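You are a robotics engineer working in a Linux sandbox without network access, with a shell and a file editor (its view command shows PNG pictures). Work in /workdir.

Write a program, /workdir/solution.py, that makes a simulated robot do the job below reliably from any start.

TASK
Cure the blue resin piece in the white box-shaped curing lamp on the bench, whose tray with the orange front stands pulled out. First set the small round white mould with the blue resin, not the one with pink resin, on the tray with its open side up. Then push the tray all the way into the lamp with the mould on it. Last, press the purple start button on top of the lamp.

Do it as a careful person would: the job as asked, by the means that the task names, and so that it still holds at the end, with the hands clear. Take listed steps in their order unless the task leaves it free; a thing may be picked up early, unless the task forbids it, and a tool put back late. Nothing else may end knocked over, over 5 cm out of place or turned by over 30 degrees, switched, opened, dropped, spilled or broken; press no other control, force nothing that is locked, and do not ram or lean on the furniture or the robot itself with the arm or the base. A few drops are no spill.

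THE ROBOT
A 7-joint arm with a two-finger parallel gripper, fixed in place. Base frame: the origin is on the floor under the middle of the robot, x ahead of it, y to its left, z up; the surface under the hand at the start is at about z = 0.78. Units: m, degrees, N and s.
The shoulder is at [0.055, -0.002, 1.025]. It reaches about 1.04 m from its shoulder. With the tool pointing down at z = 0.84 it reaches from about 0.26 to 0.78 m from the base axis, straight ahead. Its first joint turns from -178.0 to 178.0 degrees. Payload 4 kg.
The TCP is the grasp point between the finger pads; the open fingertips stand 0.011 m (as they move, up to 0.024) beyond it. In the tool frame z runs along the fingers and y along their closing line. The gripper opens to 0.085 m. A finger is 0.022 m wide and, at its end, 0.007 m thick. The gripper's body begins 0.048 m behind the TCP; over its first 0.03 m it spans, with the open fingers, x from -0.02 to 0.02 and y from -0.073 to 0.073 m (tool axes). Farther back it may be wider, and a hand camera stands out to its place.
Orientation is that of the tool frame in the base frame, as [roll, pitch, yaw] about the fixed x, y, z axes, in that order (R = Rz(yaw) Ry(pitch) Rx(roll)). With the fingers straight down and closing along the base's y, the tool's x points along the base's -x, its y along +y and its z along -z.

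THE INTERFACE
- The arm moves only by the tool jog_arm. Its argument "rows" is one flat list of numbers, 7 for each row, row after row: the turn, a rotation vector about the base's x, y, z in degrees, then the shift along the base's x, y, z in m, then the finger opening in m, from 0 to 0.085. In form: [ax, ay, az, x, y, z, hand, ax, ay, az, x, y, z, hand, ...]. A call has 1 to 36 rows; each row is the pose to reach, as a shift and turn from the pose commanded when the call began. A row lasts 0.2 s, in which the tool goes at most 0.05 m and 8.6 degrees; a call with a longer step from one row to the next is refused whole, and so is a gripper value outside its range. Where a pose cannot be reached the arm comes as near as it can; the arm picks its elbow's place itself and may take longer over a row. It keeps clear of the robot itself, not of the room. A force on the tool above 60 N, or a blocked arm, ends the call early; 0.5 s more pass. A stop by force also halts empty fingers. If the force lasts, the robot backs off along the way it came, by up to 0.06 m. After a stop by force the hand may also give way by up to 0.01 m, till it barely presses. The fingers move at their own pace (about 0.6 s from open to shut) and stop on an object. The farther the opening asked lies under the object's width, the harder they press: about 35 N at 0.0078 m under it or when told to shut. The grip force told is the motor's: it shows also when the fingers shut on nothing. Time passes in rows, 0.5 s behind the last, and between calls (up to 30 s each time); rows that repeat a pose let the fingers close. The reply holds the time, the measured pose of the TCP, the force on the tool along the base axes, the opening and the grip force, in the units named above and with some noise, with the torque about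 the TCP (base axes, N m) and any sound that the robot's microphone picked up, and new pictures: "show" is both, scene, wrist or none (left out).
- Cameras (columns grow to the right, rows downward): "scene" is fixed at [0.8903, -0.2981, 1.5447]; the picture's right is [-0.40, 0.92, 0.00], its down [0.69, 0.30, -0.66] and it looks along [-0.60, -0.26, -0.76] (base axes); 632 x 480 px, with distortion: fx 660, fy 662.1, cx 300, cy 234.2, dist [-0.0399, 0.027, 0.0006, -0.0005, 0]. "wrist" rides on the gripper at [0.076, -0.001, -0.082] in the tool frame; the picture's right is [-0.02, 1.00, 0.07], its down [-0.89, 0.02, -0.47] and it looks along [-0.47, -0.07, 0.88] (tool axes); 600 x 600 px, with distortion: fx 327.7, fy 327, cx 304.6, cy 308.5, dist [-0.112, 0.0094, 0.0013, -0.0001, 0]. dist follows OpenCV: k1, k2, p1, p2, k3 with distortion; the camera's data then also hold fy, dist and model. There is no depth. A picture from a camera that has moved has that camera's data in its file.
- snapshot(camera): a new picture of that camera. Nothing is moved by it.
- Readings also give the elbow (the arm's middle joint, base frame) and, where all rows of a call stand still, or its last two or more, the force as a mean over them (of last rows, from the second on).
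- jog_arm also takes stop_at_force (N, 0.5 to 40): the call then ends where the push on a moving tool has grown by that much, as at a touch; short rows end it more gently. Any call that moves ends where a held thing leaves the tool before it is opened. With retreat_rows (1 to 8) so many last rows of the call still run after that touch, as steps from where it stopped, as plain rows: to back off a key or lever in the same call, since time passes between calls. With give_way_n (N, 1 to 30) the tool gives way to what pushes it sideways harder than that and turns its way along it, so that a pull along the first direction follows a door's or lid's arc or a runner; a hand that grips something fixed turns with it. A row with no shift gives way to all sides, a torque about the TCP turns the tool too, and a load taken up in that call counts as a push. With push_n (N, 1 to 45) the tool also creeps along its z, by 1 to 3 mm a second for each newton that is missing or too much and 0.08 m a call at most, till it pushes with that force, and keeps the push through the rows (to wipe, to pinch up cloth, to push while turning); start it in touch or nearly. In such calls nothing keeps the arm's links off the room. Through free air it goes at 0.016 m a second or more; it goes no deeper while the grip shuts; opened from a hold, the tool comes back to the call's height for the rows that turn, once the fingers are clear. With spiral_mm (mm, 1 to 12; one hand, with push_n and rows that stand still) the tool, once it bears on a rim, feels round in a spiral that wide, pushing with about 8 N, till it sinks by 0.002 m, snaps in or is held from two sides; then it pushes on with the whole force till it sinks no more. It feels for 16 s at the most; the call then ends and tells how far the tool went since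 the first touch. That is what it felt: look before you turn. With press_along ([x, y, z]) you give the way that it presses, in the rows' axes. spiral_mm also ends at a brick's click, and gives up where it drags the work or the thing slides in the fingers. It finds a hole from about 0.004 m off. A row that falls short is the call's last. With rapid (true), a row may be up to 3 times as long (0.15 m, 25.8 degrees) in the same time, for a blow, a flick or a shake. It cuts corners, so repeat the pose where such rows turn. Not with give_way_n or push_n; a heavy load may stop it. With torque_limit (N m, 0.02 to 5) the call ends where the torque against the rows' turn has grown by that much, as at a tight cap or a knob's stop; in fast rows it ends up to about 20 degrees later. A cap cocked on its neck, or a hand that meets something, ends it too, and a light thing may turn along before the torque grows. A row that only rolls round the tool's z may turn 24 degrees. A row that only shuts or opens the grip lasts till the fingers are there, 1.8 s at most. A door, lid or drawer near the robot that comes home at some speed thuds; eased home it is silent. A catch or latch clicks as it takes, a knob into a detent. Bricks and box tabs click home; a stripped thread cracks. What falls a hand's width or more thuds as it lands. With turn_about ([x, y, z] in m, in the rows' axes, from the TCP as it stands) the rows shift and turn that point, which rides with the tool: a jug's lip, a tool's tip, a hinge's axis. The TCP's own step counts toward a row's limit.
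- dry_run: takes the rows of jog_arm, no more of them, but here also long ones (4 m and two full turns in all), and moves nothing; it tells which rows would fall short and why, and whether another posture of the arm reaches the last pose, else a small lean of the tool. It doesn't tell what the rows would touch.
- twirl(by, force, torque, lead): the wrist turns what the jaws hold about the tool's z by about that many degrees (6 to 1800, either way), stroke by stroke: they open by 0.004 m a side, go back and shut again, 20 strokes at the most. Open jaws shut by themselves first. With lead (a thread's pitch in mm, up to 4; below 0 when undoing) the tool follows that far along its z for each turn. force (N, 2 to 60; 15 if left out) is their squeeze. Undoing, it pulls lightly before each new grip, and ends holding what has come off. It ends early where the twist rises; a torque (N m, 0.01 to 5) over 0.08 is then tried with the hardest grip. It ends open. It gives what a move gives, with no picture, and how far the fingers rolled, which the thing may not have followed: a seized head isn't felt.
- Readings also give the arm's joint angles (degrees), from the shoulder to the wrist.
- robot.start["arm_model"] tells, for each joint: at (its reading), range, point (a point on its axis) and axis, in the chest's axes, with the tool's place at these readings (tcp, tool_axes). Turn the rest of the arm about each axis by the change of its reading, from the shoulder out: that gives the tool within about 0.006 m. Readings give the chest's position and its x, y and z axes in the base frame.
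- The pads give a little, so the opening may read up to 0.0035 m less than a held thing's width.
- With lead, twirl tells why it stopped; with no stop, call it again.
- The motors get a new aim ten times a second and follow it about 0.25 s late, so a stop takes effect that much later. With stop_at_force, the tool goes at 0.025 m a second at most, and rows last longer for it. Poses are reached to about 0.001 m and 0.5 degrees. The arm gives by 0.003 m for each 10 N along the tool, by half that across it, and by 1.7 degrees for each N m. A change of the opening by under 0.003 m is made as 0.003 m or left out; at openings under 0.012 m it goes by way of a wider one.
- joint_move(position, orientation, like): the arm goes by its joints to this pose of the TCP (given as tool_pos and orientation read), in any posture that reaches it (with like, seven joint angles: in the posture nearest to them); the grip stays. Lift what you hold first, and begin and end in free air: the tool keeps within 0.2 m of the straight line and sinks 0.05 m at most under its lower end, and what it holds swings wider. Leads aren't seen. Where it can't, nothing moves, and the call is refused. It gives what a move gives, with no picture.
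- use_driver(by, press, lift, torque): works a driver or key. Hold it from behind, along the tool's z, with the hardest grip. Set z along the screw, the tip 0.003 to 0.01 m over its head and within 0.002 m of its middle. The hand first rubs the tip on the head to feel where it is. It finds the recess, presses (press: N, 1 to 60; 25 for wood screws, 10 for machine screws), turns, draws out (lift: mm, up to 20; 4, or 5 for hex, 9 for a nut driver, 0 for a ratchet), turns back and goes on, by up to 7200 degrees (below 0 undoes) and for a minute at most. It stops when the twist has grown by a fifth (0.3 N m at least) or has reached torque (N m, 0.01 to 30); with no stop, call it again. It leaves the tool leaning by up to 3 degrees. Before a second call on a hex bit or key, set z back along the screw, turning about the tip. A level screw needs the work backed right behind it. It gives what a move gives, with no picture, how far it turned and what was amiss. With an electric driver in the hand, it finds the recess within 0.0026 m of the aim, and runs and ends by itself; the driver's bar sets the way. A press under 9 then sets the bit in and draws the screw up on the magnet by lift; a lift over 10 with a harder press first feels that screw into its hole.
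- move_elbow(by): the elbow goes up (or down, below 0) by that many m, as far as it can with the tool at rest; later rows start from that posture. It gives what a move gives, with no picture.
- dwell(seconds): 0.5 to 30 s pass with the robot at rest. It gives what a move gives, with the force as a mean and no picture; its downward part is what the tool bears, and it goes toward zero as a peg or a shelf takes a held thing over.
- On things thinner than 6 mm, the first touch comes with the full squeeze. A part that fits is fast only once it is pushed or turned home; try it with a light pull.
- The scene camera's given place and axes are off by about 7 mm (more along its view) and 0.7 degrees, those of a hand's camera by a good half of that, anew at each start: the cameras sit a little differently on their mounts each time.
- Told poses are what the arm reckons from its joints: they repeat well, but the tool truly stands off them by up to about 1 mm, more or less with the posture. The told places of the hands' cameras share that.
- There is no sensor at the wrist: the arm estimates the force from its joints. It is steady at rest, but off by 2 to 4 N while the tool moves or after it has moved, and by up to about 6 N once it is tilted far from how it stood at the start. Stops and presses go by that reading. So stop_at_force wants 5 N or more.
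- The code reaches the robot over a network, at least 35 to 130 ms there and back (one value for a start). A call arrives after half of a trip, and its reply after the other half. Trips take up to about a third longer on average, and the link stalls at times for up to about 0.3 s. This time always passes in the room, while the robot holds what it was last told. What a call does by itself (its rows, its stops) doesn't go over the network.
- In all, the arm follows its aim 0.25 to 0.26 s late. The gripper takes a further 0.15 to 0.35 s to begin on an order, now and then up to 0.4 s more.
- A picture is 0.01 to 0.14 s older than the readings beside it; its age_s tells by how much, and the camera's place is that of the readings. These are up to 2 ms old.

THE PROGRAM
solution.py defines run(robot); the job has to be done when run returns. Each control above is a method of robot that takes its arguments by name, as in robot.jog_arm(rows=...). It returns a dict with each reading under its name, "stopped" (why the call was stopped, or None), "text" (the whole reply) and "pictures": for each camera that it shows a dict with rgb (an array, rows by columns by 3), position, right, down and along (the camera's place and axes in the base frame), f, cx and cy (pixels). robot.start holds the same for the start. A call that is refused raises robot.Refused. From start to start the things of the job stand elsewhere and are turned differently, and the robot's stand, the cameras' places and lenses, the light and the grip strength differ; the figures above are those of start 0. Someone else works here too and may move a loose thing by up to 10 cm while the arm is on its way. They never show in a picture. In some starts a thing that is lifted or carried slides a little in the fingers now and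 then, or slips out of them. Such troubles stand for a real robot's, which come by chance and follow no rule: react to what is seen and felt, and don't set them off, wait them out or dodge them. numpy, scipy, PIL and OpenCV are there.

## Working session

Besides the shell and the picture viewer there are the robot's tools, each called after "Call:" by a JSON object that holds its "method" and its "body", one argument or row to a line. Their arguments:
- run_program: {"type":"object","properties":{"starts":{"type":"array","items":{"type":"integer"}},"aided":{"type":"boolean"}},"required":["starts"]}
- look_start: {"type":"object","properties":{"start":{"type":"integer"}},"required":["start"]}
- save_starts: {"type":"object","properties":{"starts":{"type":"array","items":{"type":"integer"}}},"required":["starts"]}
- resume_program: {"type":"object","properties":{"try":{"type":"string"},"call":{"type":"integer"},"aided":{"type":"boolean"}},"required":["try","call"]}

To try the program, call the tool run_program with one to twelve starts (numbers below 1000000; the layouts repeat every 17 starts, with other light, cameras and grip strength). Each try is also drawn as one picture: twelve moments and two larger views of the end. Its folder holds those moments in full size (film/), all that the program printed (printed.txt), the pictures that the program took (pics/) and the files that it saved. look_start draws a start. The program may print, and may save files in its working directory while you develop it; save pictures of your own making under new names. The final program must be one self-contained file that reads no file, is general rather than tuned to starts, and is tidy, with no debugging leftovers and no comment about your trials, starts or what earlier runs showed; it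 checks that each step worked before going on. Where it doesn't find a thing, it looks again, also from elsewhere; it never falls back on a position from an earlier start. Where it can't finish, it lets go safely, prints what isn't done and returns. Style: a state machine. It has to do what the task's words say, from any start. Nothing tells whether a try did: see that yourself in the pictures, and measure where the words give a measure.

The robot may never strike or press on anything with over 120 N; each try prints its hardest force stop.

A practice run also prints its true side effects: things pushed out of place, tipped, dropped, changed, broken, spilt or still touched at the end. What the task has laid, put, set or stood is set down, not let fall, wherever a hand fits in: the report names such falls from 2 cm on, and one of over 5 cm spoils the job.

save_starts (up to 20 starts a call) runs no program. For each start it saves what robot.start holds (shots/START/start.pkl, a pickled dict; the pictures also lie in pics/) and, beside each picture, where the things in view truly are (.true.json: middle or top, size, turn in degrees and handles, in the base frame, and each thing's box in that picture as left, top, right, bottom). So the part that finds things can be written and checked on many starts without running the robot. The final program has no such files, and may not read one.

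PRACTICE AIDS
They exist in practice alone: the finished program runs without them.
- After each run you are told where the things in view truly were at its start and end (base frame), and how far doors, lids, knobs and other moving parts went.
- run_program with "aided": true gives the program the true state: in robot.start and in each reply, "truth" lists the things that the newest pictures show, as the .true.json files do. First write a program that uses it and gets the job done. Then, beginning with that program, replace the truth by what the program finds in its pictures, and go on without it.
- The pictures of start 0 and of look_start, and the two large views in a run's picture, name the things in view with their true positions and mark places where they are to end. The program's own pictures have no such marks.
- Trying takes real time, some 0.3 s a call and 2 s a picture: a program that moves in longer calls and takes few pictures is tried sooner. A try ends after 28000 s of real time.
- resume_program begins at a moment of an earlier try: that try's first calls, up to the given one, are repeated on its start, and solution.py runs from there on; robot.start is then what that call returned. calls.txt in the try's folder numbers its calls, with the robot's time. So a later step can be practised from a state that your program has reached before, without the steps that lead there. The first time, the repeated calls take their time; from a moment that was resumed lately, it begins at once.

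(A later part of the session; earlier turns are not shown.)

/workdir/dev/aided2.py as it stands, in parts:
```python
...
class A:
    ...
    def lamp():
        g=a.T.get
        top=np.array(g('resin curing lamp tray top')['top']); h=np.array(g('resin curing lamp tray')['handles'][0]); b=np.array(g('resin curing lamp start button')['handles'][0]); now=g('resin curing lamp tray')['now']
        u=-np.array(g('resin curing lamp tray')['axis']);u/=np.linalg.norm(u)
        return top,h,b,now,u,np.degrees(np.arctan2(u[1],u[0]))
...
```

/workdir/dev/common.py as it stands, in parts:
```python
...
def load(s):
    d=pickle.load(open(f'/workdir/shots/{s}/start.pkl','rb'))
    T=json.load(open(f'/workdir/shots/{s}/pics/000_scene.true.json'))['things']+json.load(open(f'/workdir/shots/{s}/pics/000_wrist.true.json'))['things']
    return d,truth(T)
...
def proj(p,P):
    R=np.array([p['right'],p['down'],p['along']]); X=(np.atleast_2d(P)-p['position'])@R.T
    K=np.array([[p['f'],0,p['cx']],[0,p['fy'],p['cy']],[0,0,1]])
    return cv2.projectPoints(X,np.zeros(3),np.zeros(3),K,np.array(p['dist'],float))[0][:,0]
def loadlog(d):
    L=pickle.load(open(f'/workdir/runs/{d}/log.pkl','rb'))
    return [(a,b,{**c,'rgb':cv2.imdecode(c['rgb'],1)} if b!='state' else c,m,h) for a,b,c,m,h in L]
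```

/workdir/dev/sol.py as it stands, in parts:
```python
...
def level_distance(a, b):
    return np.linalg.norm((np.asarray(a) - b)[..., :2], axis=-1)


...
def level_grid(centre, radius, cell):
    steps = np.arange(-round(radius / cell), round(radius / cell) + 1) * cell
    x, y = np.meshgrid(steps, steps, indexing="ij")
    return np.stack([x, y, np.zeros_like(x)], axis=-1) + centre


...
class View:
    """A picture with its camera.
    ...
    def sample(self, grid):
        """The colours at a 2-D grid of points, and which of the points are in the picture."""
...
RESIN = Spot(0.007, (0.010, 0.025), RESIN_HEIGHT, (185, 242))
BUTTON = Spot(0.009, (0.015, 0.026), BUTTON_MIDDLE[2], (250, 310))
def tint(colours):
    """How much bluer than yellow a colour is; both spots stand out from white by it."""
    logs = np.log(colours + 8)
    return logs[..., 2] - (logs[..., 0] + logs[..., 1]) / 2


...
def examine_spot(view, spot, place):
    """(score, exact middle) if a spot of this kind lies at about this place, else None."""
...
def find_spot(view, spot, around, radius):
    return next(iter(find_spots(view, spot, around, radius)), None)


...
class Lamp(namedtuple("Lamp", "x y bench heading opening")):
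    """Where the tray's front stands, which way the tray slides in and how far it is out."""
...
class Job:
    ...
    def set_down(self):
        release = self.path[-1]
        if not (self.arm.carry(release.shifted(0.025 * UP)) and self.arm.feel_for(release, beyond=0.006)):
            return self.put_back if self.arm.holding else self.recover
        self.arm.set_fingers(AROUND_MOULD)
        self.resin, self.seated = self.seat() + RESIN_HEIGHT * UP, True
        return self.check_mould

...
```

Call:
{"method": "run_program", "body": {
  "starts": [101,6,112,113,114,115,116,117,118,119,120,121]
}}

```text
start 101: the program ran to its end; ended at 331 s after 172 calls; force stops 0; side effects: none; picture: runs/011_start101/film.png
truly, at the start (base frame, m): resin mould middle [0.279, -0.281, 0.793], turned -19.0 degrees; resin curing lamp tray top top [0.501, -0.521, 0.795], turned -133.0 degrees; resin curing lamp tray middle [0.485, -0.505, 0.8], slid to 0.1115 (shut 0.0, open 0.125); resin curing lamp start button middle [0.512, -0.613, 0.872], slid to -0.0 (shut 0.0, open 0.003); paint bottle middle [0.538, -0.242, 0.834], turned -43.0 degrees; lid middle [0.695, -0.028, 0.864], turned -133.0 degrees; bead dish middle [0.612, -0.123, 0.806], turned -43.0 degrees; paint bottle middle [0.465, -0.308, 0.834], turned -31.0 degrees; pony bead jar middle [0.695, -0.028, 0.826], turned -133.0 degrees
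truly, at the end (base frame, m): resin curing lamp tray middle [0.567, -0.582, 0.8], slid to 0.0 (shut 0.0, open 0.125); resin curing lamp start button middle [0.513, -0.614, 0.872], slid to -0.0 (shut 0.0, open 0.003); paint bottle middle [0.465, -0.308, 0.834], turned -31.0 degrees; paint bottle middle [0.538, -0.242, 0.834], turned -43.0 degrees; resin curing lamp middle [0.591, -0.605, 0.827], turned -134.0 degrees; resin mould middle [0.164, -0.462, 0.793], turned -43.0 degrees; paint shaker power switch middle [0.671, -0.354, 0.831], turned to -0.0 degrees (shut 0.0, open 48.0); paint shaker cup middle [0.731, -0.353, 0.861], turned to 0.0 degrees (shut 0.0, open 360.0); paint shaker middle [0.731, -0.353, 0.817], turned -133.0 degrees; embossing roller bed middle [0.184, -0.702, 0.823], slid to 0.0 (shut 0.0, open 0.175); leather patch middle [0.097, -0.55, 0.786], turned -32.0 degrees; stamping top drawer middle [0.247, -0.345, 0.646], slid to 0.0 (shut 0.0, open 0.39); embossing roller middle [0.253, -0.767, 0.847], turned -133.0 degrees; embossing roller crank middle [0.235, -0.787, 0.863], turned to 0.0 degrees (shut 0.0, open 450.0); bead dish middle [0.612, -0.123, 0.806], turned -43.0 degrees; resin curing lamp plug middle [0.711, -0.719, 0.895], turned -133.0 degrees
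truly, parts that move: resin curing lamp tray slides from 0 (shut) to 125 (open) mm: 111.5 at the start, -0 to 111.5 on the way, 0 at the end; resin curing lamp start button slides from 0 (shut) to 3 (open) mm: -0 at the start, -0 to 2.5 on the way, -0 at the end; paint shaker power switch turns from 0 (shut) to 48 (open) degrees: -0 at the start, -0 to -0 on the way, -0 at the end; stamping top drawer slides from 0 (shut) to 390 (open) mm: 0 at the start, 0 to 0 on the way, 0 at the end; paint shaker cup turns from 0 (shut) to 360 (open) degrees: 0 at the start, 0 to 0 on the way, 0 at the end; embossing roller bed slides from 0 (shut) to 175 (open) mm: 0 at the start, 0 to 0 on the way, 0 at the end; embossing roller crank turns from 0 (shut) to 450 (open) degrees: 0 at the start, 0 to 0 on the way, 0 at the end
Done: the mould is on the tray, the tray is in and the lamp was started.
find_lamp survey_lamp find_mould survey_mould reach_mould grip_mould carry_mould put_back find_lamp survey_lamp find_mould survey_mould reach_mould grip_mould carry_mould set_down check_mould push_tray check_tray press_start check_start wait_for_cure

start 6: the program ran to its end; ended at 230 s after 105 calls; force stops 0; side effects: none; picture: runs/011_start6/film.png
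truly, at the start (base frame, m): resin mould middle [0.027, -0.348, 0.79], turned 173.0 degrees; resin curing lamp tray top top [0.461, -0.568, 0.792], turned -139.0 degrees; resin curing lamp tray middle [0.446, -0.551, 0.797], slid to 0.1152 (shut 0.0, open 0.125); resin curing lamp start button middle [0.464, -0.665, 0.869], slid to -0.0 (shut 0.0, open 0.003); paint bottle middle [0.397, -0.32, 0.831], turned -49.0 degrees; paint bottle middle [0.519, -0.254, 0.831], turned -49.0 degrees; bead dish middle [0.613, -0.186, 0.804], turned -49.0 degrees; lid middle [0.704, -0.101, 0.861], turned -139.0 degrees; paint shaker power switch middle [0.648, -0.423, 0.829], turned to -0.0 degrees (shut 0.0, open 48.0); pony bead jar middle [0.704, -0.101, 0.823], turned -139.0 degrees
truly, at the end (base frame, m): resin mould middle [0.537, -0.657, 0.8], turned 174.0 degrees; resin curing lamp tray middle [0.522, -0.64, 0.797], slid to 0.0 (shut 0.0, open 0.125); resin curing lamp start button middle [0.466, -0.667, 0.869], slid to -0.0 (shut 0.0, open 0.003); paint bottle middle [0.397, -0.32, 0.831], turned -49.0 degrees; resin curing lamp middle [0.544, -0.665, 0.824], turned -139.0 degrees; paint bottle middle [0.519, -0.254, 0.831], turned -49.0 degrees; resin mould middle [0.135, -0.482, 0.79], turned -49.0 degrees; paint shaker power switch middle [0.648, -0.423, 0.829], turned to -0.0 degrees (shut 0.0, open 48.0); paint shaker cup middle [0.709, -0.427, 0.859], turned to 0.0 degrees (shut 0.0, open 360.0); paint shaker middle [0.709, -0.427, 0.814], turned -139.0 degrees; embossing roller bed middle [0.194, -0.759, 0.82], slid to 0.0 (shut 0.0, open 0.175); leather patch middle [0.059, -0.563, 0.784], turned -38.0 degrees; stamping top drawer middle [0.227, -0.371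, 0.644], slid to 0.0 (shut 0.0, open 0.39); bead dish middle [0.613, -0.186, 0.804], turned -49.0 degrees; resin curing lamp plug middle [0.652, -0.79, 0.892], turned -139.0 degrees; resin curing lamp cord middle [0.631, -0.766, 0.812]
truly, parts that move: resin curing lamp tray slides from 0 (shut) to 125 (open) mm: 115.2 at the start, -0 to 115.2 on the way, 0 at the end; resin curing lamp start button slides from 0 (shut) to 3 (open) mm: -0 at the start, -0 to 2.7 on the way, -0 at the end; paint shaker power switch turns from 0 (shut) to 48 (open) degrees: -0 at the start, -0 to -0 on the way, -0 at the end; stamping top drawer slides from 0 (shut) to 390 (open) mm: 0 at the start, 0 to 0 on the way, 0 at the end; embossing roller bed slides from 0 (shut) to 175 (open) mm: 0 at the start, 0 to 0 on the way, 0 at the end; embossing roller crank turns from 0 (shut) to 450 (open) degrees: 0 at the start, 0 to 0 on the way, 0 at the end; paint shaker cup turns from 0 (shut) to 360 (open) degrees: 0 at the start, 0 to 0 on the way, 0 at the end; stamping second drawer slides from 0 (shut) to 390 (open) mm: 0 at the start, 0 to 0 on the way, 0 at the end
Done: the mould is on the tray, the tray is in and the lamp was started.

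start 112: the program ran to its end; ended at 304 s after 153 calls; force stops 0; side effects: none; picture: runs/011_start112/film.png
truly, at the start (base frame, m): resin mould middle [0.461, -0.424, 0.795], turned 70.0 degrees; resin curing lamp tray top top [0.517, -0.6, 0.797], turned -133.0 degrees; resin curing lamp tray middle [0.501, -0.584, 0.803], slid to 0.1197 (shut 0.0, open 0.125); resin curing lamp start button middle [0.534, -0.698, 0.875], slid to -0.0 (shut 0.0, open 0.003); paint bottle middle [0.439, -0.311, 0.836], turned -18.0 degrees; paint bottle middle [0.592, -0.318, 0.836], turned -1.0 degrees; bead dish middle [0.632, -0.207, 0.807], turned -43.0 degrees; paint shaker power switch middle [0.692, -0.439, 0.834], turned to -0.0 degrees (shut 0.0, open 48.0); paint shaker cup middle [0.753, -0.437, 0.864], turned to 0.0 degrees (shut 0.0, open 360.0); paint shaker middle [0.753, -0.437, 0.82], turned -133.0 degrees; brush water pot middle [0.788, -0.223, 0.834], turned -43.0 degrees
truly, at the end (base frame, m): resin curing lamp tray middle [0.589, -0.667, 0.803], slid to 0.0 (shut 0.0, open 0.125); resin curing lamp start button middle [0.536, -0.699, 0.875], slid to -0.0 (shut 0.0, open 0.003); paint bottle middle [0.439, -0.311, 0.836], turned -18.0 degrees; paint bottle middle [0.592, -0.318, 0.836], turned -1.0 degrees; resin mould middle [0.218, -0.633, 0.795], turned -43.0 degrees; resin curing lamp middle [0.613, -0.69, 0.83], turned -133.0 degrees; paint shaker power switch middle [0.692, -0.439, 0.834], turned to -0.0 degrees (shut 0.0, open 48.0); paint shaker cup middle [0.753, -0.437, 0.864], turned to 0.0 degrees (shut 0.0, open 360.0); paint shaker middle [0.753, -0.437, 0.82], turned -133.0 degrees; leather patch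 middle [0.152, -0.722, 0.789], turned -32.0 degrees; bead dish middle [0.632, -0.207, 0.807], turned -43.0 degrees; embossing roller bed middle [0.24, -0.873, 0.825], slid to 0.0 (shut 0.0, open 0.175)
truly, parts that move: resin curing lamp tray slides from 0 (shut) to 125 (open) mm: 119.7 at the start, -0 to 119.7 on the way, 0 at the end; resin curing lamp start button slides from 0 (shut) to 3 (open) mm: -0 at the start, -0 to 3 on the way, -0 at the end; paint shaker power switch turns from 0 (shut) to 48 (open) degrees: -0 at the start, -0 to -0 on the way, -0 at the end; paint shaker cup turns from 0 (shut) to 360 (open) degrees: 0 at the start, 0 to 0 on the way, 0 at the end; embossing roller bed slides from 0 (shut) to 175 (open) mm: 0 at the start, 0 to 0 on the way, 0 at the end; embossing roller crank turns from 0 (shut) to 450 (open) degrees: 0 at the start, 0 to 0 on the way, 0 at the end
Done: the mould is on the tray, the tray is in and the lamp was started.
find_lamp survey_lamp find_mould survey_mould reach_mould grip_mould carry_mould set_down put_back find_lamp survey_lamp find_mould survey_mould reach_mould grip_mould carry_mould set_down check_mould push_tray check_tray press_start check_start wait_for_cure

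start 113: the program ran to its end; ended at 223 s after 102 calls; force stops 0; side effects: none; picture: runs/011_start113/film.png
truly, at the start (base frame, m): resin mould middle [0.331, -0.618, 0.787], turned -125.0 degrees; resin curing lamp tray top top [0.532, -0.537, 0.789], turned -133.0 degrees; resin curing lamp tray middle [0.515, -0.521, 0.794], slid to 0.1218 (shut 0.0, open 0.125); resin curing lamp start button middle [0.55, -0.637, 0.866], slid to -0.0 (shut 0.0, open 0.003); paint bottle middle [0.537, -0.187, 0.828], turned -9.0 degrees; paint bottle middle [0.486, -0.316, 0.828], turned 10.0 degrees
truly, at the end (base frame, m): resin curing lamp tray middle [0.605, -0.606, 0.794], slid to 0.0 (shut 0.0, open 0.125); resin curing lamp start button middle [0.551, -0.637, 0.866], slid to -0.0 (shut 0.0, open 0.003); paint bottle middle [0.486, -0.316, 0.828], turned 10.0 degrees; resin curing lamp middle [0.629, -0.628, 0.822], turned -134.0 degrees; paint shaker power switch middle [0.709, -0.378, 0.826], turned to -0.0 degrees (shut 0.0, open 48.0); resin mould middle [0.222, -0.583, 0.787], turned -43.0 degrees; paint bottle middle [0.537, -0.187, 0.828], turned -9.0 degrees; paint shaker cup middle [0.769, -0.376, 0.856], turned to 0.0 degrees (shut 0.0, open 360.0); paint shaker middle [0.769, -0.376, 0.812], turned -133.0 degrees; leather patch middle [0.155, -0.671, 0.781], turned -32.0 degrees; bead dish middle [0.65, -0.146, 0.8], turned -43.0 degrees; resin curing lamp plug middle [0.749, -0.742, 0.889], turned -133.0 degrees; resin curing lamp cord middle [0.725, -0.72, 0.809]
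truly, parts that move: resin curing lamp tray slides from 0 (shut) to 125 (open) mm: 121.8 at the start, -0 to 121.8 on the way, 0 at the end; resin curing lamp start button slides from 0 (shut) to 3 (open) mm: -0 at the start, -0 to 3 on the way, -0 at the end; stamping top drawer slides from 0 (shut) to 390 (open) mm: 0 at the start, 0 to 0 on the way, 0 at the end; paint shaker power switch turns from 0 (shut) to 48 (open) degrees: -0 at the start, -0 to -0 on the way, -0 at the end; embossing roller bed slides from 0 (shut) to 175 (open) mm: 0 at the start, 0 to 0 on the way, 0 at the end; embossing roller crank turns from 0 (shut) to 450 (open) degrees: 0 at the start, 0 to 0 on the way, 0 at the end; paint shaker cup turns from 0 (shut) to 360 (open) degrees: 0 at the start, 0 to 0 on the way, 0 at the end
Done: the mould is on the tray, the tray is in and the lamp was started.

start 114: the program ran to its end; ended at 262 s after 135 calls; force stops 0; side effects: none; picture: runs/011_start114/film.png
truly, at the start (base frame, m): resin mould middle [0.081, -0.443, 0.787], turned 134.0 degrees; resin curing lamp tray top top [0.413, -0.63, 0.789], turned -140.0 degrees; resin curing lamp tray middle [0.398, -0.612, 0.794], slid to 0.1146 (shut 0.0, open 0.125); resin curing lamp start button middle [0.414, -0.726, 0.866], slid to -0.0 (shut 0.0, open 0.003); resin mould middle [0.101, -0.629, 0.787], turned -50.0 degrees; leather patch middle [0.024, -0.708, 0.781], turned -39.0 degrees
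truly, at the end (base frame, m): resin curing lamp tray middle [0.473, -0.702, 0.794], slid to 0.0 (shut 0.0, open 0.125); resin curing lamp start button middle [0.416, -0.728, 0.866], slid to -0.0 (shut 0.0, open 0.003); paint bottle middle [0.394, -0.314, 0.828], turned -29.0 degrees; resin curing lamp middle [0.494, -0.728, 0.821], turned -140.0 degrees; paint bottle middle [0.48, -0.34, 0.828], turned -58.0 degrees; resin mould middle [0.101, -0.629, 0.787], turned -50.0 degrees; paint shaker power switch middle [0.603, -0.487, 0.825], turned to -0.0 degrees (shut 0.0, open 48.0); paint shaker cup middle [0.663, -0.493, 0.856], turned to 0.0 degrees (shut 0.0, open 360.0); paint shaker middle [0.663, -0.493, 0.811], turned -140.0 degrees; leather patch middle [0.024, -0.708, 0.781], turned -39.0 degrees; resin curing lamp plug middle [0.599, -0.854, 0.889], turned -140.0 degrees; bead dish middle [0.572, -0.25, 0.799], turned -50.0 degrees; resin curing lamp cord middle [0.579, -0.83, 0.809]; embossing roller bed middle [0.093, -0.87, 0.817], slid to 0.0 (shut 0.0, open 0.175)
truly, parts that move: resin curing lamp tray slides from 0 (shut) to 125 (open) mm: 114.6 at the start, -0 to 114.6 on the way, 0 at the end; resin curing lamp start button slides from 0 (shut) to 3 (open) mm: -0 at the start, -0 to 3 on the way, -0 at the end; paint shaker power switch turns from 0 (shut) to 48 (open) degrees: -0 at the start, -0 to -0 on the way, -0 at the end; stamping top drawer slides from 0 (shut) to 390 (open) mm: 0 at the start, 0 to 0 on the way, 0 at the end; embossing roller bed slides from 0 (shut) to 175 (open) mm: 0 at the start, 0 to 0 on the way, 0 at the end; embossing roller crank turns from 0 (shut) to 450 (open) degrees: 0 at the start, 0 to 0 on the way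, 0 at the end; paint shaker cup turns from 0 (shut) to 360 (open) degrees: 0 at the start, 0 to 0 on the way, 0 at the end
Done: the mould is on the tray, the tray is in and the lamp was started.
find_lamp survey_lamp find_mould survey_mould reach_mould grip_mould carry_mould recover find_mould survey_mould reach_mould grip_mould carry_mould set_down check_mould push_tray check_tray press_start check_start wait_for_cure

start 115: the program ran to its end; ended at 226 s after 105 calls; force stops 0; side effects: none; picture: runs/011_start115/film.png
truly, at the start (base frame, m): resin mould middle [0.269, -0.235, 0.786], turned -63.0 degrees; resin curing lamp tray top top [0.545, -0.558, 0.788], turned -133.0 degrees; resin curing lamp tray middle [0.528, -0.542, 0.793], slid to 0.1206 (shut 0.0, open 0.125); resin curing lamp start button middle [0.562, -0.657, 0.865], slid to -0.0 (shut 0.0, open 0.003); resin mould middle [0.313, -0.52, 0.786], turned -43.0 degrees; leather patch middle [0.246, -0.608, 0.78], turned -32.0 degrees; leather patch middle [0.162, -0.667, 0.78], turned -50.0 degrees; stamping top drawer middle [0.296, -0.389, 0.64], slid to 0.0 (shut 0.0, open 0.39); paint bottle middle [0.572, -0.304, 0.827], turned -40.0 degrees; paint bottle middle [0.576, -0.243, 0.827], turned -43.0 degrees
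truly, at the end (base frame, m): resin mould middle [0.633, -0.641, 0.796], turned -105.0 degrees; resin curing lamp tray middle [0.617, -0.626, 0.793], slid to 0.0 (shut 0.0, open 0.125); resin curing lamp start button middle [0.563, -0.658, 0.865], slid to -0.0 (shut 0.0, open 0.003); resin mould middle [0.313, -0.52, 0.786], turned -43.0 degrees; paint bottle middle [0.572, -0.304, 0.827], turned -40.0 degrees; resin curing lamp middle [0.64, -0.649, 0.82], turned -134.0 degrees; paint bottle middle [0.576, -0.243, 0.827], turned -43.0 degrees; paint shaker power switch middle [0.721, -0.398, 0.824], turned to -0.0 degrees (shut 0.0, open 48.0); leather patch middle [0.246, -0.608, 0.78], turned -32.0 degrees; paint shaker cup middle [0.781, -0.396, 0.855], turned to 0.0 degrees (shut 0.0, open 360.0); paint shaker middle [0.781, -0.396, 0.81], turned -133.0 degrees; embossing roller bed middle [0.291, -0.785, 0.816], slid to 0.0 (shut 0.0, open 0.175); stamping top drawer middle [0.296, -0.389, 0.64], slid to 0.0 (shut 0.0, open 0.39); leather patch middle [0.162, -0.667, 0.78], turned -50.0 degrees; resin curing lamp plug middle [0.761, -0.763, 0.888], turned -133.0 degrees; resin curing lamp cord middle [0.737, -0.74, 0.808]
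truly, parts that move: resin curing lamp tray slides from 0 (shut) to 125 (open) mm: 120.6 at the start, -0 to 120.6 on the way, 0 at the end; resin curing lamp start button slides from 0 (shut) to 3 (open) mm: -0 at the start, -0 to 3 on the way, -0 at the end; stamping top drawer slides from 0 (shut) to 390 (open) mm: 0 at the start, 0 to 0 on the way, 0 at the end; paint shaker power switch turns from 0 (shut) to 48 (open) degrees: -0 at the start, -0 to -0 on the way, -0 at the end; embossing roller bed slides from 0 (shut) to 175 (open) mm: 0 at the start, 0 to 0 on the way, 0 at the end; embossing roller crank turns from 0 (shut) to 450 (open) degrees: 0 at the start, 0 to 0 on the way, 0 at the end; paint shaker cup turns from 0 (shut) to 360 (open) degrees: 0 at the start, 0 to 0 on the way, 0 at the end; stamping second drawer slides from 0 (shut) to 390 (open) mm: 0 at the start, 0 to 0 on the way, 0 at the end
Done: the mould is on the tray, the tray is in and the lamp was started.

start 116: the program ran to its end; ended at 239 s after 105 calls; force stops 0; side effects: none; picture: runs/011_start116/film.png
truly, at the start (base frame, m): resin mould middle [0.201, -0.213, 0.788], turned 144.0 degrees; resin curing lamp tray top top [0.596, -0.477, 0.79], turned -128.0 degrees; resin curing lamp tray middle [0.578, -0.463, 0.795], slid to 0.1114 (shut 0.0, open 0.125); resin curing lamp start button middle [0.614, -0.569, 0.867], slid to -0.0 (shut 0.0, open 0.003); paint bottle middle [0.517, -0.195, 0.829], turned -10.0 degrees; paint bottle middle [0.629, -0.169, 0.829], turned -59.0 degrees; resin mould middle [0.196, -0.402, 0.788], turned -38.0 degrees
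truly, at the end (base frame, m): resin curing lamp tray middle [0.666, -0.533, 0.795], slid to 0.0 (shut 0.0, open 0.125); resin curing lamp start button middle [0.616, -0.57, 0.867], slid to -0.0 (shut 0.0, open 0.003); paint bottle middle [0.517, -0.195, 0.829], turned -10.0 degrees; resin curing lamp middle [0.692, -0.554, 0.822], turned -129.0 degrees; paint bottle middle [0.629, -0.169, 0.829], turned -59.0 degrees; paint shaker power switch middle [0.75, -0.297, 0.826], turned to -0.0 degrees (shut 0.0, open 48.0); paint shaker cup middle [0.81, -0.29, 0.856], turned to 0.0 degrees (shut 0.0, open 360.0); resin mould middle [0.196, -0.402, 0.788], turned -38.0 degrees; paint shaker middle [0.81, -0.29, 0.812], turned -128.0 degrees; embossing roller bed middle [0.237, -0.64, 0.818], slid to 0.0 (shut 0.0, open 0.175); embossing roller middle [0.312, -0.699, 0.842], turned -128.0 degrees; bead dish middle [0.671, -0.071, 0.8], turned -38.0 degrees; resin curing lamp plug middle [0.822, -0.657, 0.89], turned -128.0 degrees; leather patch middle [0.137, -0.496, 0.781], turned -27.0 degrees; resin curing lamp cord middle [0.796, -0.637, 0.81]
truly, parts that move: resin curing lamp tray slides from 0 (shut) to 125 (open) mm: 111.4 at the start, -0 to 111.4 on the way, 0 at the end; resin curing lamp start button slides from 0 (shut) to 3 (open) mm: -0 at the start, -0 to 3 on the way, -0 at the end; embossing roller bed slides from 0 (shut) to 175 (open) mm: 0 at the start, 0 to 0 on the way, 0 at the end; embossing roller crank turns from 0 (shut) to 450 (open) degrees: 0 at the start, 0 to 0 on the way, 0 at the end; paint shaker power switch turns from 0 (shut) to 48 (open) degrees: -0 at the start, -0 to -0 on the way, -0 at the end; paint shaker cup turns from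 0 (shut) to 360 (open) degrees: 0 at the start, 0 to 0 on the way, 0 at the end; stamping top drawer slides from 0 (shut) to 390 (open) mm: 0 at the start, 0 to 0 on the way, 0 at the end; stamping second drawer slides from 0 (shut) to 390 (open) mm: 0 at the start, 0 to 0 on the way, 0 at the end
Done: the mould is on the tray, the tray is in and the lamp was started.

start 117: the program ran to its end; ended at 341 s after 179 calls; force stops 0; side effects: none; picture: runs/011_start117/film.png
truly, at the start (base frame, m): resin mould middle [0.224, -0.52, 0.795], turned 145.0 degrees; resin curing lamp tray top top [0.457, -0.637, 0.797], turned -141.0 degrees; resin curing lamp tray middle [0.443, -0.619, 0.803], slid to 0.125 (shut 0.0, open 0.125); resin curing lamp start button middle [0.465, -0.741, 0.875], slid to -0.0 (shut 0.0, open 0.003); resin mould middle [0.161, -0.634, 0.795], turned -51.0 degrees
truly, at the end (base frame, m): resin curing lamp tray middle [0.524, -0.718, 0.803], slid to 0.0 (shut 0.0, open 0.125); resin curing lamp start button middle [0.466, -0.743, 0.875], slid to -0.0 (shut 0.0, open 0.003); paint bottle middle [0.466, -0.342, 0.836], turned -87.0 degrees; paint bottle middle [0.548, -0.341, 0.836], turned -72.0 degrees; resin curing lamp middle [0.545, -0.744, 0.83], turned -141.0 degrees; resin mould middle [0.161, -0.634, 0.795], turned -51.0 degrees; paint shaker power switch middle [0.655, -0.504, 0.834], turned to -0.0 degrees (shut 0.0, open 48.0); paint shaker cup middle [0.715, -0.51, 0.864], turned to 0.0 degrees (shut 0.0, open 360.0); paint shaker middle [0.715, -0.51, 0.82], turned -141.0 degrees; leather patch middle [0.083, -0.713, 0.789], turned -40.0 degrees; bead dish middle [0.626, -0.267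, 0.809], turned -51.0 degrees; resin curing lamp plug middle [0.648, -0.871, 0.898], turned -141.0 degrees; resin curing lamp cord middle [0.628, -0.847, 0.818]
truly, parts that move: resin curing lamp tray slides from 0 (shut) to 125 (open) mm: 125 at the start, -0 to 125 on the way, 0 at the end; resin curing lamp start button slides from 0 (shut) to 3 (open) mm: -0 at the start, -0 to 3 on the way, -0 at the end; stamping top drawer slides from 0 (shut) to 390 (open) mm: 0 at the start, 0 to 0 on the way, 0 at the end; paint shaker power switch turns from 0 (shut) to 48 (open) degrees: -0 at the start, -0 to -0 on the way, -0 at the end; embossing roller bed slides from 0 (shut) to 175 (open) mm: 0 at the start, 0 to 0 on the way, 0 at the end; embossing roller crank turns from 0 (shut) to 450 (open) degrees: 0 at the start, 0 to 0 on the way, 0 at the end; paint shaker cup turns from 0 (shut) to 360 (open) degrees: 0 at the start, 0 to 0 on the way, 0 at the end
Done: the mould is on the tray, the tray is in and the lamp was started.
find_lamp survey_lamp find_mould survey_mould reach_mould grip_mould carry_mould set_down put_back find_lamp survey_lamp find_mould survey_mould reach_mould find_mould survey_mould reach_mould grip_mould carry_mould set_down check_mould push_tray check_tray press_start check_start wait_for_cure

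start 118: the program ran to its end; ended at 262 s after 131 calls; force stops 0; side effects: none; picture: runs/011_start118/film.png
truly, at the start (base frame, m): resin mould middle [0.279, -0.281, 0.793], turned -19.0 degrees; resin curing lamp tray top top [0.501, -0.521, 0.795], turned -133.0 degrees; resin curing lamp tray middle [0.485, -0.505, 0.8], slid to 0.1115 (shut 0.0, open 0.125); resin curing lamp start button middle [0.512, -0.613, 0.872], slid to -0.0 (shut 0.0, open 0.003); resin mould middle [0.164, -0.462, 0.793], turned -43.0 degrees; paint bottle middle [0.465, -0.308, 0.834], turned -31.0 degrees; paint bottle middle [0.538, -0.242, 0.834], turned -43.0 degrees; leather patch middle [0.097, -0.55, 0.786], turned -32.0 degrees; stamping top drawer middle [0.247, -0.345, 0.646], slid to 0.0 (shut 0.0, open 0.39); embossing roller bed middle [0.184, -0.702, 0.823], slid to 0.0 (shut 0.0, open 0.175)
truly, at the end (base frame, m): resin mould middle [0.582, -0.597, 0.803], turned -18.0 degrees; resin curing lamp tray middle [0.567, -0.583, 0.8], slid to 0.0 (shut 0.0, open 0.125); resin curing lamp start button middle [0.514, -0.615, 0.872], slid to -0.0 (shut 0.0, open 0.003); paint bottle middle [0.465, -0.308, 0.834], turned -31.0 degrees; paint bottle middle [0.538, -0.242, 0.834], turned -43.0 degrees; resin curing lamp middle [0.591, -0.606, 0.827], turned -134.0 degrees; resin mould middle [0.164, -0.462, 0.793], turned -43.0 degrees; paint shaker power switch middle [0.671, -0.354, 0.831], turned to -0.0 degrees (shut 0.0, open 48.0); paint shaker cup middle [0.731, -0.353, 0.861], turned to 0.0 degrees (shut 0.0, open 360.0); paint shaker middle [0.731, -0.353, 0.817], turned -133.0 degrees; embossing roller bed middle [0.184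, -0.702, 0.823], slid to 0.0 (shut 0.0, open 0.175); leather patch middle [0.097, -0.55, 0.786], turned -32.0 degrees; stamping top drawer middle [0.247, -0.345, 0.646], slid to 0.0 (shut 0.0, open 0.39); embossing roller middle [0.253, -0.767, 0.847], turned -133.0 degrees; embossing roller crank middle [0.235, -0.787, 0.863], turned to 0.0 degrees (shut 0.0, open 450.0); bead dish middle [0.612, -0.123, 0.806], turned -43.0 degrees
truly, parts that move: resin curing lamp tray slides from 0 (shut) to 125 (open) mm: 111.5 at the start, -0 to 111.5 on the way, 0 at the end; resin curing lamp start button slides from 0 (shut) to 3 (open) mm: -0 at the start, -0 to 2.5 on the way, -0 at the end; stamping top drawer slides from 0 (shut) to 390 (open) mm: 0 at the start, 0 to 0 on the way, 0 at the end; embossing roller bed slides from 0 (shut) to 175 (open) mm: 0 at the start, 0 to 0 on the way, 0 at the end; paint shaker power switch turns from 0 (shut) to 48 (open) degrees: -0 at the start, -0 to -0 on the way, -0 at the end; embossing roller crank turns from 0 (shut) to 450 (open) degrees: 0 at the start, 0 to 0 on the way, 0 at the end; paint shaker cup turns from 0 (shut) to 360 (open) degrees: 0 at the start, 0 to 0 on the way, 0 at the end; stamping second drawer slides from 0 (shut) to 390 (open) mm: 0 at the start, 0 to 0 on the way, 0 at the end
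Done: the mould is on the tray, the tray is in and the lamp was started.
find_lamp survey_lamp find_mould survey_mould reach_mould find_mould survey_mould reach_mould grip_mould carry_mould set_down check_mould push_tray check_tray press_start check_start wait_for_cure

start 119: the program ran to its end; ended at 403 s after 217 calls; force stops 0; side effects: none; picture: runs/011_start119/film.png
truly, at the start (base frame, m): resin mould middle [0.489, -0.449, 0.788], turned -62.0 degrees; resin curing lamp tray top top [0.566, -0.544, 0.79], turned -132.0 degrees; resin curing lamp tray middle [0.549, -0.528, 0.795], slid to 0.1216 (shut 0.0, open 0.125); resin curing lamp start button middle [0.587, -0.643, 0.867], slid to -0.0 (shut 0.0, open 0.003)
truly, at the end (base frame, m): resin mould middle [0.658, -0.625, 0.798], turned -56.0 degrees; resin curing lamp tray middle [0.641, -0.61, 0.795], slid to 0.0 (shut 0.0, open 0.125); resin curing lamp start button middle [0.588, -0.644, 0.867], slid to -0.0 (shut 0.0, open 0.003); paint bottle middle [0.522, -0.311, 0.829], turned -77.0 degrees; paint bottle middle [0.575, -0.278, 0.829], turned -85.0 degrees; resin curing lamp middle [0.666, -0.632, 0.822], turned -132.0 degrees; paint shaker power switch middle [0.738, -0.379, 0.826], turned to -0.0 degrees (shut 0.0, open 48.0); resin mould middle [0.216, -0.487, 0.788], turned -42.0 degrees; paint shaker cup middle [0.798, -0.375, 0.856], turned to 0.0 degrees (shut 0.0, open 360.0); paint shaker middle [0.798, -0.375, 0.812], turned -132.0 degrees; embossing roller bed middle [0.244, -0.726, 0.818], slid to 0.0 (shut 0.0, open 0.175); stamping top drawer middle [0.313, -0.383, 0.641], slid to 0.0 (shut 0.0, open 0.39); embossing roller middle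 [0.315, -0.789, 0.842], turned -132.0 degrees; embossing roller crank middle [0.298, -0.809, 0.858], turned to 0.0 degrees (shut 0.0, open 450.0); resin curing lamp plug middle [0.789, -0.742, 0.89], turned -132.0 degrees; resin curing lamp cord middle [0.765, -0.721, 0.81]
truly, parts that move: resin curing lamp tray slides from 0 (shut) to 125 (open) mm: 121.6 at the start, -0 to 121.6 on the way, 0 at the end; resin curing lamp start button slides from 0 (shut) to 3 (open) mm: -0 at the start, -0 to 3 on the way, -0 at the end; stamping top drawer slides from 0 (shut) to 390 (open) mm: 0 at the start, 0 to 0 on the way, 0 at the end; paint shaker power switch turns from 0 (shut) to 48 (open) degrees: -0 at the start, -0 to -0 on the way, -0 at the end; embossing roller bed slides from 0 (shut) to 175 (open) mm: 0 at the start, 0 to 0 on the way, 0 at the end; embossing roller crank turns from 0 (shut) to 450 (open) degrees: 0 at the start, 0 to 0 on the way, 0 at the end; paint shaker cup turns from 0 (shut) to 360 (open) degrees: 0 at the start, 0 to 0 on the way, 0 at the end
Done: the mould is on the tray, the tray is in and the lamp was started.
find_lamp survey_lamp find_mould survey_mould reach_mould grip_mould carry_mould set_down put_back find_lamp survey_lamp find_mould survey_mould reach_mould grip_mould carry_mould set_down put_back find_lamp survey_lamp find_mould survey_mould reach_mould grip_mould carry_mould set_down check_mould push_tray check_tray press_start check_start wait_for_cure

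start 120: the program ran to its end; ended at 322 s after 162 calls; force stops 0; side effects: none; picture: runs/011_start120/film.png
truly, at the start (base frame, m): resin mould middle [0.292, -0.307, 0.78], turned 174.0 degrees; resin curing lamp tray top top [0.471, -0.593, 0.782], turned -136.0 degrees; resin curing lamp tray middle [0.455, -0.576, 0.788], slid to 0.125 (shut 0.0, open 0.125); resin curing lamp start button middle [0.488, -0.695, 0.859], slid to -0.0 (shut 0.0, open 0.003); resin mould middle [0.172, -0.559, 0.78], turned -46.0 degrees; leather patch middle [0.102, -0.645, 0.774], turned -35.0 degrees; leather patch middle [0.017, -0.701, 0.774], turned -53.0 degrees; stamping top drawer middle [0.232, -0.418, 0.634], slid to 0.0 (shut 0.0, open 0.39); paint bottle middle [0.47, -0.269, 0.821], turned -75.0 degrees
truly, at the end (base frame, m): resin curing lamp tray middle [0.544, -0.667, 0.788], slid to 0.0 (shut 0.0, open 0.125); resin curing lamp start button middle [0.489, -0.696, 0.859], slid to -0.0 (shut 0.0, open 0.003); paint bottle middle [0.507, -0.349, 0.821], turned -95.0 degrees; resin mould middle [0.172, -0.559, 0.78], turned -46.0 degrees; paint bottle middle [0.47, -0.269, 0.821], turned -75.0 degrees; resin curing lamp middle [0.567, -0.69, 0.815], turned -136.0 degrees; paint shaker power switch middle [0.656, -0.442, 0.819], turned to -0.0 degrees (shut 0.0, open 48.0); leather patch middle [0.102, -0.645, 0.774], turned -35.0 degrees; paint shaker cup middle [0.716, -0.443, 0.849], turned to 0.0 degrees (shut 0.0, open 360.0); stamping top drawer middle [0.232, -0.418, 0.634], slid to 0.0 (shut 0.0, open 0.39); embossing roller bed middle [0.184, -0.8, 0.81], slid to 0.0 (shut 0.0, open 0.175); paint shaker middle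 [0.716, -0.443, 0.805], turned -136.0 degrees; bead dish middle [0.605, -0.209, 0.792], turned -46.0 degrees; embossing roller middle [0.25, -0.868, 0.835], turned -136.0 degrees; embossing roller crank middle [0.231, -0.887, 0.85], turned to 0.0 degrees (shut 0.0, open 450.0); resin curing lamp plug middle [0.682, -0.808, 0.882], turned -136.0 degrees
truly, parts that move: resin curing lamp tray slides from 0 (shut) to 125 (open) mm: 125 at the start, -0 to 125 on the way, 0 at the end; resin curing lamp start button slides from 0 (shut) to 3 (open) mm: -0 at the start, -0 to 3 on the way, -0 at the end; stamping top drawer slides from 0 (shut) to 390 (open) mm: 0 at the start, 0 to 0 on the way, 0 at the end; paint shaker power switch turns from 0 (shut) to 48 (open) degrees: -0 at the start, -0 to -0 on the way, -0 at the end; embossing roller bed slides from 0 (shut) to 175 (open) mm: 0 at the start, 0 to 0 on the way, 0 at the end; embossing roller crank turns from 0 (shut) to 450 (open) degrees: 0 at the start, 0 to 0 on the way, 0 at the end; paint shaker cup turns from 0 (shut) to 360 (open) degrees: 0 at the start, 0 to 0 on the way, 0 at the end; stamping second drawer slides from 0 (shut) to 390 (open) mm: 0 at the start, 0 to 0 on the way, 0 at the end
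Done: the mould is on the tray, the tray is in and the lamp was started.
find_lamp survey_lamp find_mould survey_mould reach_mould grip_mould carry_mould set_down put_back find_lamp survey_lamp find_mould survey_mould reach_mould grip_mould carry_mould set_down check_mould push_tray check_tray press_start check_start wait_for_cure

start 121: the program ran to its end; ended at 226 s after 102 calls; force stops 0; side effects: none; picture: runs/011_start121/film.png
truly, at the start (base frame, m): resin mould middle [0.333, -0.374, 0.787], turned 131.0 degrees; resin curing lamp tray top top [0.454, -0.555, 0.789], turned -134.0 degrees; resin curing lamp tray middle [0.438, -0.539, 0.795], slid to 0.125 (shut 0.0, open 0.125); resin curing lamp start button middle [0.474, -0.657, 0.866], slid to -0.0 (shut 0.0, open 0.003); resin mould middle [0.212, -0.584, 0.787], turned -44.0 degrees; leather patch middle [0.144, -0.672, 0.781], turned -33.0 degrees; paint bottle middle [0.446, -0.353, 0.828], turned -18.0 degrees
truly, at the end (base frame, m): resin curing lamp tray middle [0.53, -0.627, 0.795], slid to 0.0 (shut 0.0, open 0.125); resin curing lamp start button middle [0.476, -0.658, 0.866], slid to -0.0 (shut 0.0, open 0.003); paint bottle middle [0.446, -0.353, 0.828], turned -18.0 degrees; resin mould middle [0.212, -0.584, 0.787], turned -44.0 degrees; paint bottle middle [0.512, -0.253, 0.828], turned -57.0 degrees; resin curing lamp middle [0.553, -0.65, 0.822], turned -134.0 degrees; paint shaker power switch middle [0.636, -0.4, 0.826], turned to -0.0 degrees (shut 0.0, open 48.0); paint shaker cup middle [0.696, -0.399, 0.856], turned to 0.0 degrees (shut 0.0, open 360.0); leather patch middle [0.144, -0.672, 0.781], turned -33.0 degrees; paint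 shaker middle [0.696, -0.399, 0.812], turned -134.0 degrees; stamping top drawer middle [0.211, -0.386, 0.641], slid to 0.0 (shut 0.0, open 0.39); bead dish middle [0.579, -0.167, 0.799], turned -44.0 degrees; embossing roller bed middle [0.23, -0.825, 0.817], slid to 0.0 (shut 0.0, open 0.175); resin curing lamp plug middle [0.671, -0.765, 0.89], turned -134.0 degrees; resin curing lamp cord middle [0.648, -0.743, 0.81]
truly, parts that move: resin curing lamp tray slides from 0 (shut) to 125 (open) mm: 125 at the start, -0 to 125 on the way, 0 at the end; resin curing lamp start button slides from 0 (shut) to 3 (open) mm: -0 at the start, -0 to 3 on the way, -0 at the end; paint shaker power switch turns from 0 (shut) to 48 (open) degrees: -0 at the start, -0 to -0 on the way, -0 at the end; stamping top drawer slides from 0 (shut) to 390 (open) mm: 0 at the start, 0 to 0 on the way, 0 at the end; paint shaker cup turns from 0 (shut) to 360 (open) degrees: 0 at the start, 0 to 0 on the way, 0 at the end; embossing roller bed slides from 0 (shut) to 175 (open) mm: 0 at the start, 0 to 0 on the way, 0 at the end; embossing roller crank turns from 0 (shut) to 450 (open) degrees: 0 at the start, 0 to 0 on the way, 0 at the end; stamping second drawer slides from 0 (shut) to 390 (open) mm: 0 at the start, 0 to 0 on the way, 0 at the end
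Done: the mould is on the tray, the tray is in and the lamp was started.
```

```bash
cd /workdir && grep -h -m1 "changed by" runs/011_start112/out.txt | cut -c90-330; for s in 112 117 119; do echo == $s; sed -n '/STATE grip_mould/,/STATE put_back/p' runs/011_start$s/out.txt | awk '/STATE put_back/{exit} {print}' | sed 's/ \[[-0-9, ]*\] / /; s/: the force.*//; s/jog_a//' | grep -v still; done; echo == 101; grep -E "still" runs/011_start101/out.txt; python - <<'EOF'
import pickle,glob,re,numpy as np,sys
for d in sorted(glob.glob('runs/011_*')):
    L=pickle.load(open(d+'/log.pkl','rb'))
    st=[(a,c) for a,b,c,_,_ in L if b=='state']
    out=[]
    t=open(d+'/out.txt').read()
    for m,c in zip(re.findall(r'STATE set_down(.*?)(?=STATE)',t,re.S),[c for a,c in st if a=='set_down']):
        z=[float(x) for x in re.findall(r', (0\.\d+)\] F',m)][-1]
        out.append('setdown %.1f'%(1000*(z-c['path'][-1][0][2])))
    print(d[5:],out, re.findall(r'still BUTTON \S+ (\S+)',t))
EOF
```

```text
7, 28, -26] stopped in row 12: the force on the tool changed by as much as was asked; the commanded pose now lies on the row's line, as far along as the tool got  
== 112
STATE grip_mould
    60.3 [0.4585, -0.4202, 0.8149] F [-2.3, 0.1, -1.0] w 0.0751 0.2   
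    63.2 [0.4583, -0.4193, 0.8044] F [-2.2, 0.2, 0.6] w 0.0751 0.5 stopped in row 12
    63.9 [0.4585, -0.4211, 0.8118] F [-1.8, 1.4, -0.7] w 0.0751 0.0   
    66.7 [0.4584, -0.421, 0.8121] F [-2.1, 1.2, -0.9] w 0.0507 14.9   
STATE carry_mould
    67.4 [0.4577, -0.4205, 0.8164] F [-1.8, 2.1, -0.7] w 0.0507 14.8   
    69.0 [0.4502, -0.404, 0.8877] F [-1.3, 1.2, -0.9] w 0.0507 14.9   
    72.1 [0.5127, -0.598, 0.8866] F [0.5, 1.7, -1.0] w 0.0507 15.0   
STATE set_down
    75.2 [0.5129, -0.5983, 0.8477] F [-0.2, 1.6, -0.9] w 0.0507 15.6   
    79.7 [0.5131, -0.5983, 0.8219] F [-1.8, 2.5, 5.6] w 0.0511 15.8   
== 117
STATE grip_mould
    57.6 [0.2237, -0.5165, 0.8175] F [-0.7, -1.8, -1.5] w 0.0751 0.0   
    60.7 [0.2233, -0.5162, 0.8044] F [-0.9, -1.4, -0.4] w 0.0751 0.1 stopped in row 13
    61.4 [0.2227, -0.517, 0.8121] F [-1.2, -1.2, -2.0] w 0.0751 0.1   
    64.5 [0.2228, -0.5166, 0.8126] F [-1.1, -1.3, -1.9] w 0.0528 14.0   
STATE carry_mould
    65.3 [0.223, -0.5177, 0.8174] F [-1.1, -1.8, -2.3] w 0.0528 14.7   
    66.8 [0.217, -0.4996, 0.8888] F [-0.9, -0.2, -2.5] w 0.0528 14.2   
    71.0 [0.4544, -0.6332, 0.8877] F [-1.1, -1.0, -0.9] w 0.0528 14.4   
STATE set_down
    74.1 [0.4546, -0.6333, 0.8486] F [-2.1, -1.8, -0.3] w 0.0528 14.5   
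    78.6 [0.4549, -0.6336, 0.8225] F [-2.1, 0.2, 3.7] w 0.0528 15.0   
== 119
STATE grip_mould
    61.1 [0.4872, -0.4432, 0.8064] F [0.4, 1.6, 2.0] w 0.0751 0.1   
    63.8 [0.4872, -0.4434, 0.7976] F [-0.9, 1.0, 5.5] w 0.0747 5.1 stopped in row 10
    65.0 [0.4868, -0.4438, 0.8051] F [-0.4, -0.8, 1.2] w 0.0755 0.0   
    68.1 [0.4864, -0.4434, 0.8056] F [-0.5, -1.2, 1.5] w 0.0514 22.1   
STATE carry_mould
    68.8 [0.4864, -0.4437, 0.8095] F [-0.7, -1.4, 0.2] w 0.0514 21.7   
    70.2 [0.4693, -0.4283, 0.8103] F [0.8, -0.4, 0.7] w 0.0514 21.5   
    71.8 [0.4523, -0.4089, 0.8812] F [1.6, -0.5, -1.0] w 0.0514 21.9   
    74.7 [0.5622, -0.5391, 0.8799] F [1.1, -0.7, -0.1] w 0.0514 20.7   
STATE set_down
    77.8 [0.5624, -0.5388, 0.8407] F [-1.3, 0.3, 0.7] w 0.0514 22.1   
    82.3 [0.5629, -0.5389, 0.8156] F [0.5, 1.3, 6.0] w 0.0514 21.9   
== 101
   still RESIN 0.0014 6.3117
   still RESIN 0.0016 5.3037
   still BUTTON None None
   still RESIN 0.0011 6.1442
   still RESIN 0.0015 5.3501
   still BUTTON 0.0021 2.8552
   still RESIN 0.0013 7.8474
   still BUTTON 0.0011 6.7152
011_start101 ['setdown -1.3'] ['None', '2.8552', '6.7152']
011_start112 ['setdown -1.0', 'setdown 0.4'] ['5.5686', '5.6338', '6.7603']
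011_start113 ['setdown -3.8'] ['3.6492', '5.9764']
011_start114 ['setdown -0.7'] ['2.8797', '5.3666']
011_start115 ['setdown -0.4'] ['3.5276', '5.6575']
011_start116 ['setdown -1.0'] ['5.3644', '6.95']
011_start117 ['setdown -1.7', 'setdown -1.1'] ['6.1762', '6.5096', '7.5585']
011_start118 ['setdown -0.9'] ['3.1556', '6.8504']
011_start119 ['setdown -1.0', 'setdown -1.5', 'setdown 1.7'] ['5.4558', '5.1761', '5.3199', '6.6421']
011_start120 ['setdown -0.2', 'setdown -0.5'] ['3.9645', '3.8632', '7.7302']
011_start121 ['setdown -0.3'] ['5.5459', '7.0569']
011_start6 ['setdown -1.1'] ['3.6714', '4.0076']
```

```bash
cd /workdir && sed -n '/STATE grip_mould/,/STATE push_tray/p' runs/011_start113/out.txt | sed 's/ \[[-0-9, ]*\] / /; s/: the force.*//; s/jog_a//' | grep -v 'joint'; cat > dev/t6.py <<'EOF'
from common import *
import sol,glob
from sol import *
ims=[]
for d in sorted(glob.glob('/workdir/runs/01[01]_*')):
    L=loadlog(d.split('/')[-1]); lamp=None
    for a,b,c,m,h in L:
        if b=='state' and c['lamp']: lamp=Lamp(*c['lamp'])
        if b=='wrist' and a=='carry_mould':
            v=View(c,m); e=examine_spot(v,BUTTON,lamp.button); s=find_spot(v,BUTTON,lamp.button,0.02)
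            if e is None or e[0]<3.2:
                print(d[-12:],e and round(e[0],2),s is not None,proj(c,lamp.button)); ims.append(c['rgb'][::2,::2,::-1])
cv2.imwrite('/workdir/dev/v.png',np.hstack(ims[:4]))
EOF
cd dev && python t6.py
```

```text
STATE grip_mould
    62.0 [0.3293, -0.6161, 0.807] F [1.7, 0.5, 1.5] w 0.0751 0.1   
    65.2 [0.3291, -0.616, 0.7955] F [1.2, 0.3, 2.0] w 0.0751 0.3 stopped in row 13
    66.7 [0.3299, -0.6155, 0.8024] F [1.5, 0.2, 1.7] w 0.0751 0.1   
   still RESIN 0.0015 5.3993
    69.8 [0.3298, -0.6153, 0.8023] F [2.0, 0.2, 1.7] w 0.0517 20.9   
STATE carry_mould
    70.5 [0.3294, -0.6151, 0.8063] F [1.6, -0.6, -0.3] w 0.052 15.9   
    72.1 [0.3185, -0.606, 0.8792] F [1.1, -1.2, 0.1] w 0.052 15.9   
    75.4 [0.5289, -0.5346, 0.8786] F [1.5, -1.3, 0.8] w 0.052 15.6   
   still BUTTON 0.0011 3.6492
STATE set_down
    77.7 [0.5295, -0.5338, 0.8384] F [1.5, 0.5, 0.9] w 0.052 15.2   
    82.6 [0.5292, -0.5337, 0.8118] F [0.9, -0.3, 2.6] w 0.052 18.7 stopped in row 20
    83.8 [0.5291, -0.5337, 0.8117] F [1.2, -0.5, 1.7] w 0.0748 0.1   
STATE check_mould
    85.5 [0.5046, -0.5111, 0.9702] F [1.9, -0.4, 0.7] w 0.0748 0.1   
    86.5 [0.505, -0.5112, 0.9705] F [1.9, -0.3, 1.3] w 0.0848 0.0   
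  lamp [0.4785, -0.4863, 0.7801, -43.3643, 0.1231] button [0.5508, -0.6371, 0.8673] mount [0.0005, 0.0002, -0.0041, -0.0026, 0.0067, 0.0011]
  mould [0.5313, -0.5358, 0.7912] grasp (-43, 12)
STATE push_tray
011_start101 None False [[435.8516 181.2392]]
011_start101 2.88 True [[434.2959 182.1697]]
```

View /workdir/dev/v.png

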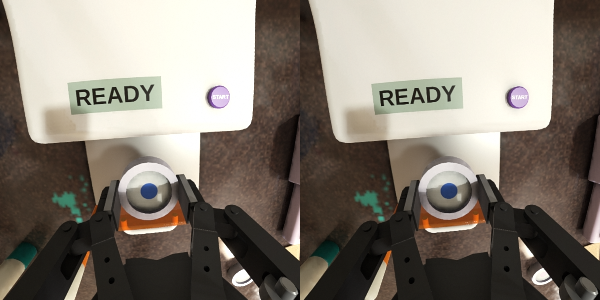

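```bash
cd /workdir && cat > dev/t7.py <<'EOF'
from common import *
import sol,glob
from sol import *
def feats(view,spot,place):
    cell=0.0005
    grid=level_grid(place,spot.ring[1],cell); colours,seen=view.sample(grid); radii=level_distance(grid,place)
    core,ring=radii<0.7*spot.radius,(radii>spot.ring[0])&(radii<spot.ring[1])
    if not seen[radii<spot.ring[0]].all(): return None
    white=np.median(colours[ring],axis=0); excess=tint(colours)-tint(white); peak=np.percentile(excess[core],75)
    patch=(excess>0.45*peak)&(radii<1.2*spot.ring[0])
    shade=np.median(colours[patch],axis=0)/white
    hue=cv2.cvtColor(shade.reshape(1,1,3),cv2.COLOR_RGB2HSV)[0,0,0]
    m=cv2.moments(cv2.convexHull(grid[patch][:,:2].astype(np.float32)*1000)); area=m['m00']*1e-6
    return [peak,white.mean(),white.mean()/np.median(view.rgb[::8,::8]),white.min()/white.max(),np.mean(np.abs(excess[ring])>0.4*peak),np.mean(colours[ring].mean(axis=1)<0.5*white.mean()),hue,np.sqrt(area/np.pi)/spot.radius,patch.sum()*cell**2/area,min(peak,0.5)/(0.05+excess[ring].std())]
R={}
for d in sorted(glob.glob('/workdir/runs/01[01]_*')):
    L=loadlog(d.split('/')[-1]); lamp=None
    for i,(a,b,c,m,h) in enumerate(L):
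        if b=='state' and c['lamp']: lamp=Lamp(*c['lamp']); resin=c['resin']
        if b=='wrist' and a in('carry_mould','press_start','check_tray','check_mould'):
            f=feats(View(c,m),BUTTON,lamp.button)
            if f: R.setdefault('B '+a,[]).append(f)
        if b=='wrist' and a in('grip_mould','push_tray','check_mould'):
            f=feats(View(c,m),RESIN,resin)
            if f: R.setdefault('R '+a,[]).append(f)
np.set_printoptions(precision=2)
print('peak white white/med minmax ringbad dark hue size fill score')
for k,v in R.items():
    v=np.array(v); print(k,len(v)); print('  ',v.min(0)); print('  ',v.max(0))
EOF
cd dev && python t7.py
```

```text
peak white white/med minmax ringbad dark hue size fill score
R grip_mould 32
   [  0.59 155.68   2.22   0.84   0.     0.   209.23   1.05   1.03   5.03]
   [  1.   254.65   3.34   1.     0.     0.15 223.97   1.1    1.04   7.78]
B carry_mould 29
   [  0.12 181.29   1.87   0.88   0.     0.   264.82   1.01   0.88   1.87]
   [  0.38 254.86   4.04   1.     0.01   0.   277.97   1.07   0.97   6.67]
B check_mould 69
   [  0.26 198.17   2.5    0.89   0.     0.   264.25   0.89   0.8    5.09]
   [  0.47 254.95   3.68   1.     0.     0.   286.98   1.07   1.03   8.67]
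R check_mould 69
   [  0.53 196.73   2.36   0.9    0.     0.   209.06   0.94   1.03   6.57]
   [  0.83 254.77   3.4    1.     0.     0.01 221.35   1.06   1.05   8.97]
R push_tray 23
   [  0.56 187.81   2.7    0.89   0.     0.   211.24   1.02   1.03   6.66]
   [  0.79 254.55   3.6    1.     0.     0.01 221.84   1.08   1.05   8.65]
B check_tray 69
   [  0.26 204.78   2.49   0.89   0.     0.   263.65   0.91   0.8    4.38]
   [  0.46 254.93   3.46   1.     0.     0.   288.64   1.03   1.03   8.56]
B press_start 23
   [  0.29 203.75   2.33   0.89   0.     0.   267.75   0.9    0.88   3.93]
   [  0.49 254.83   4.02   1.     0.     0.   277.36   0.97   1.     8.11]
```

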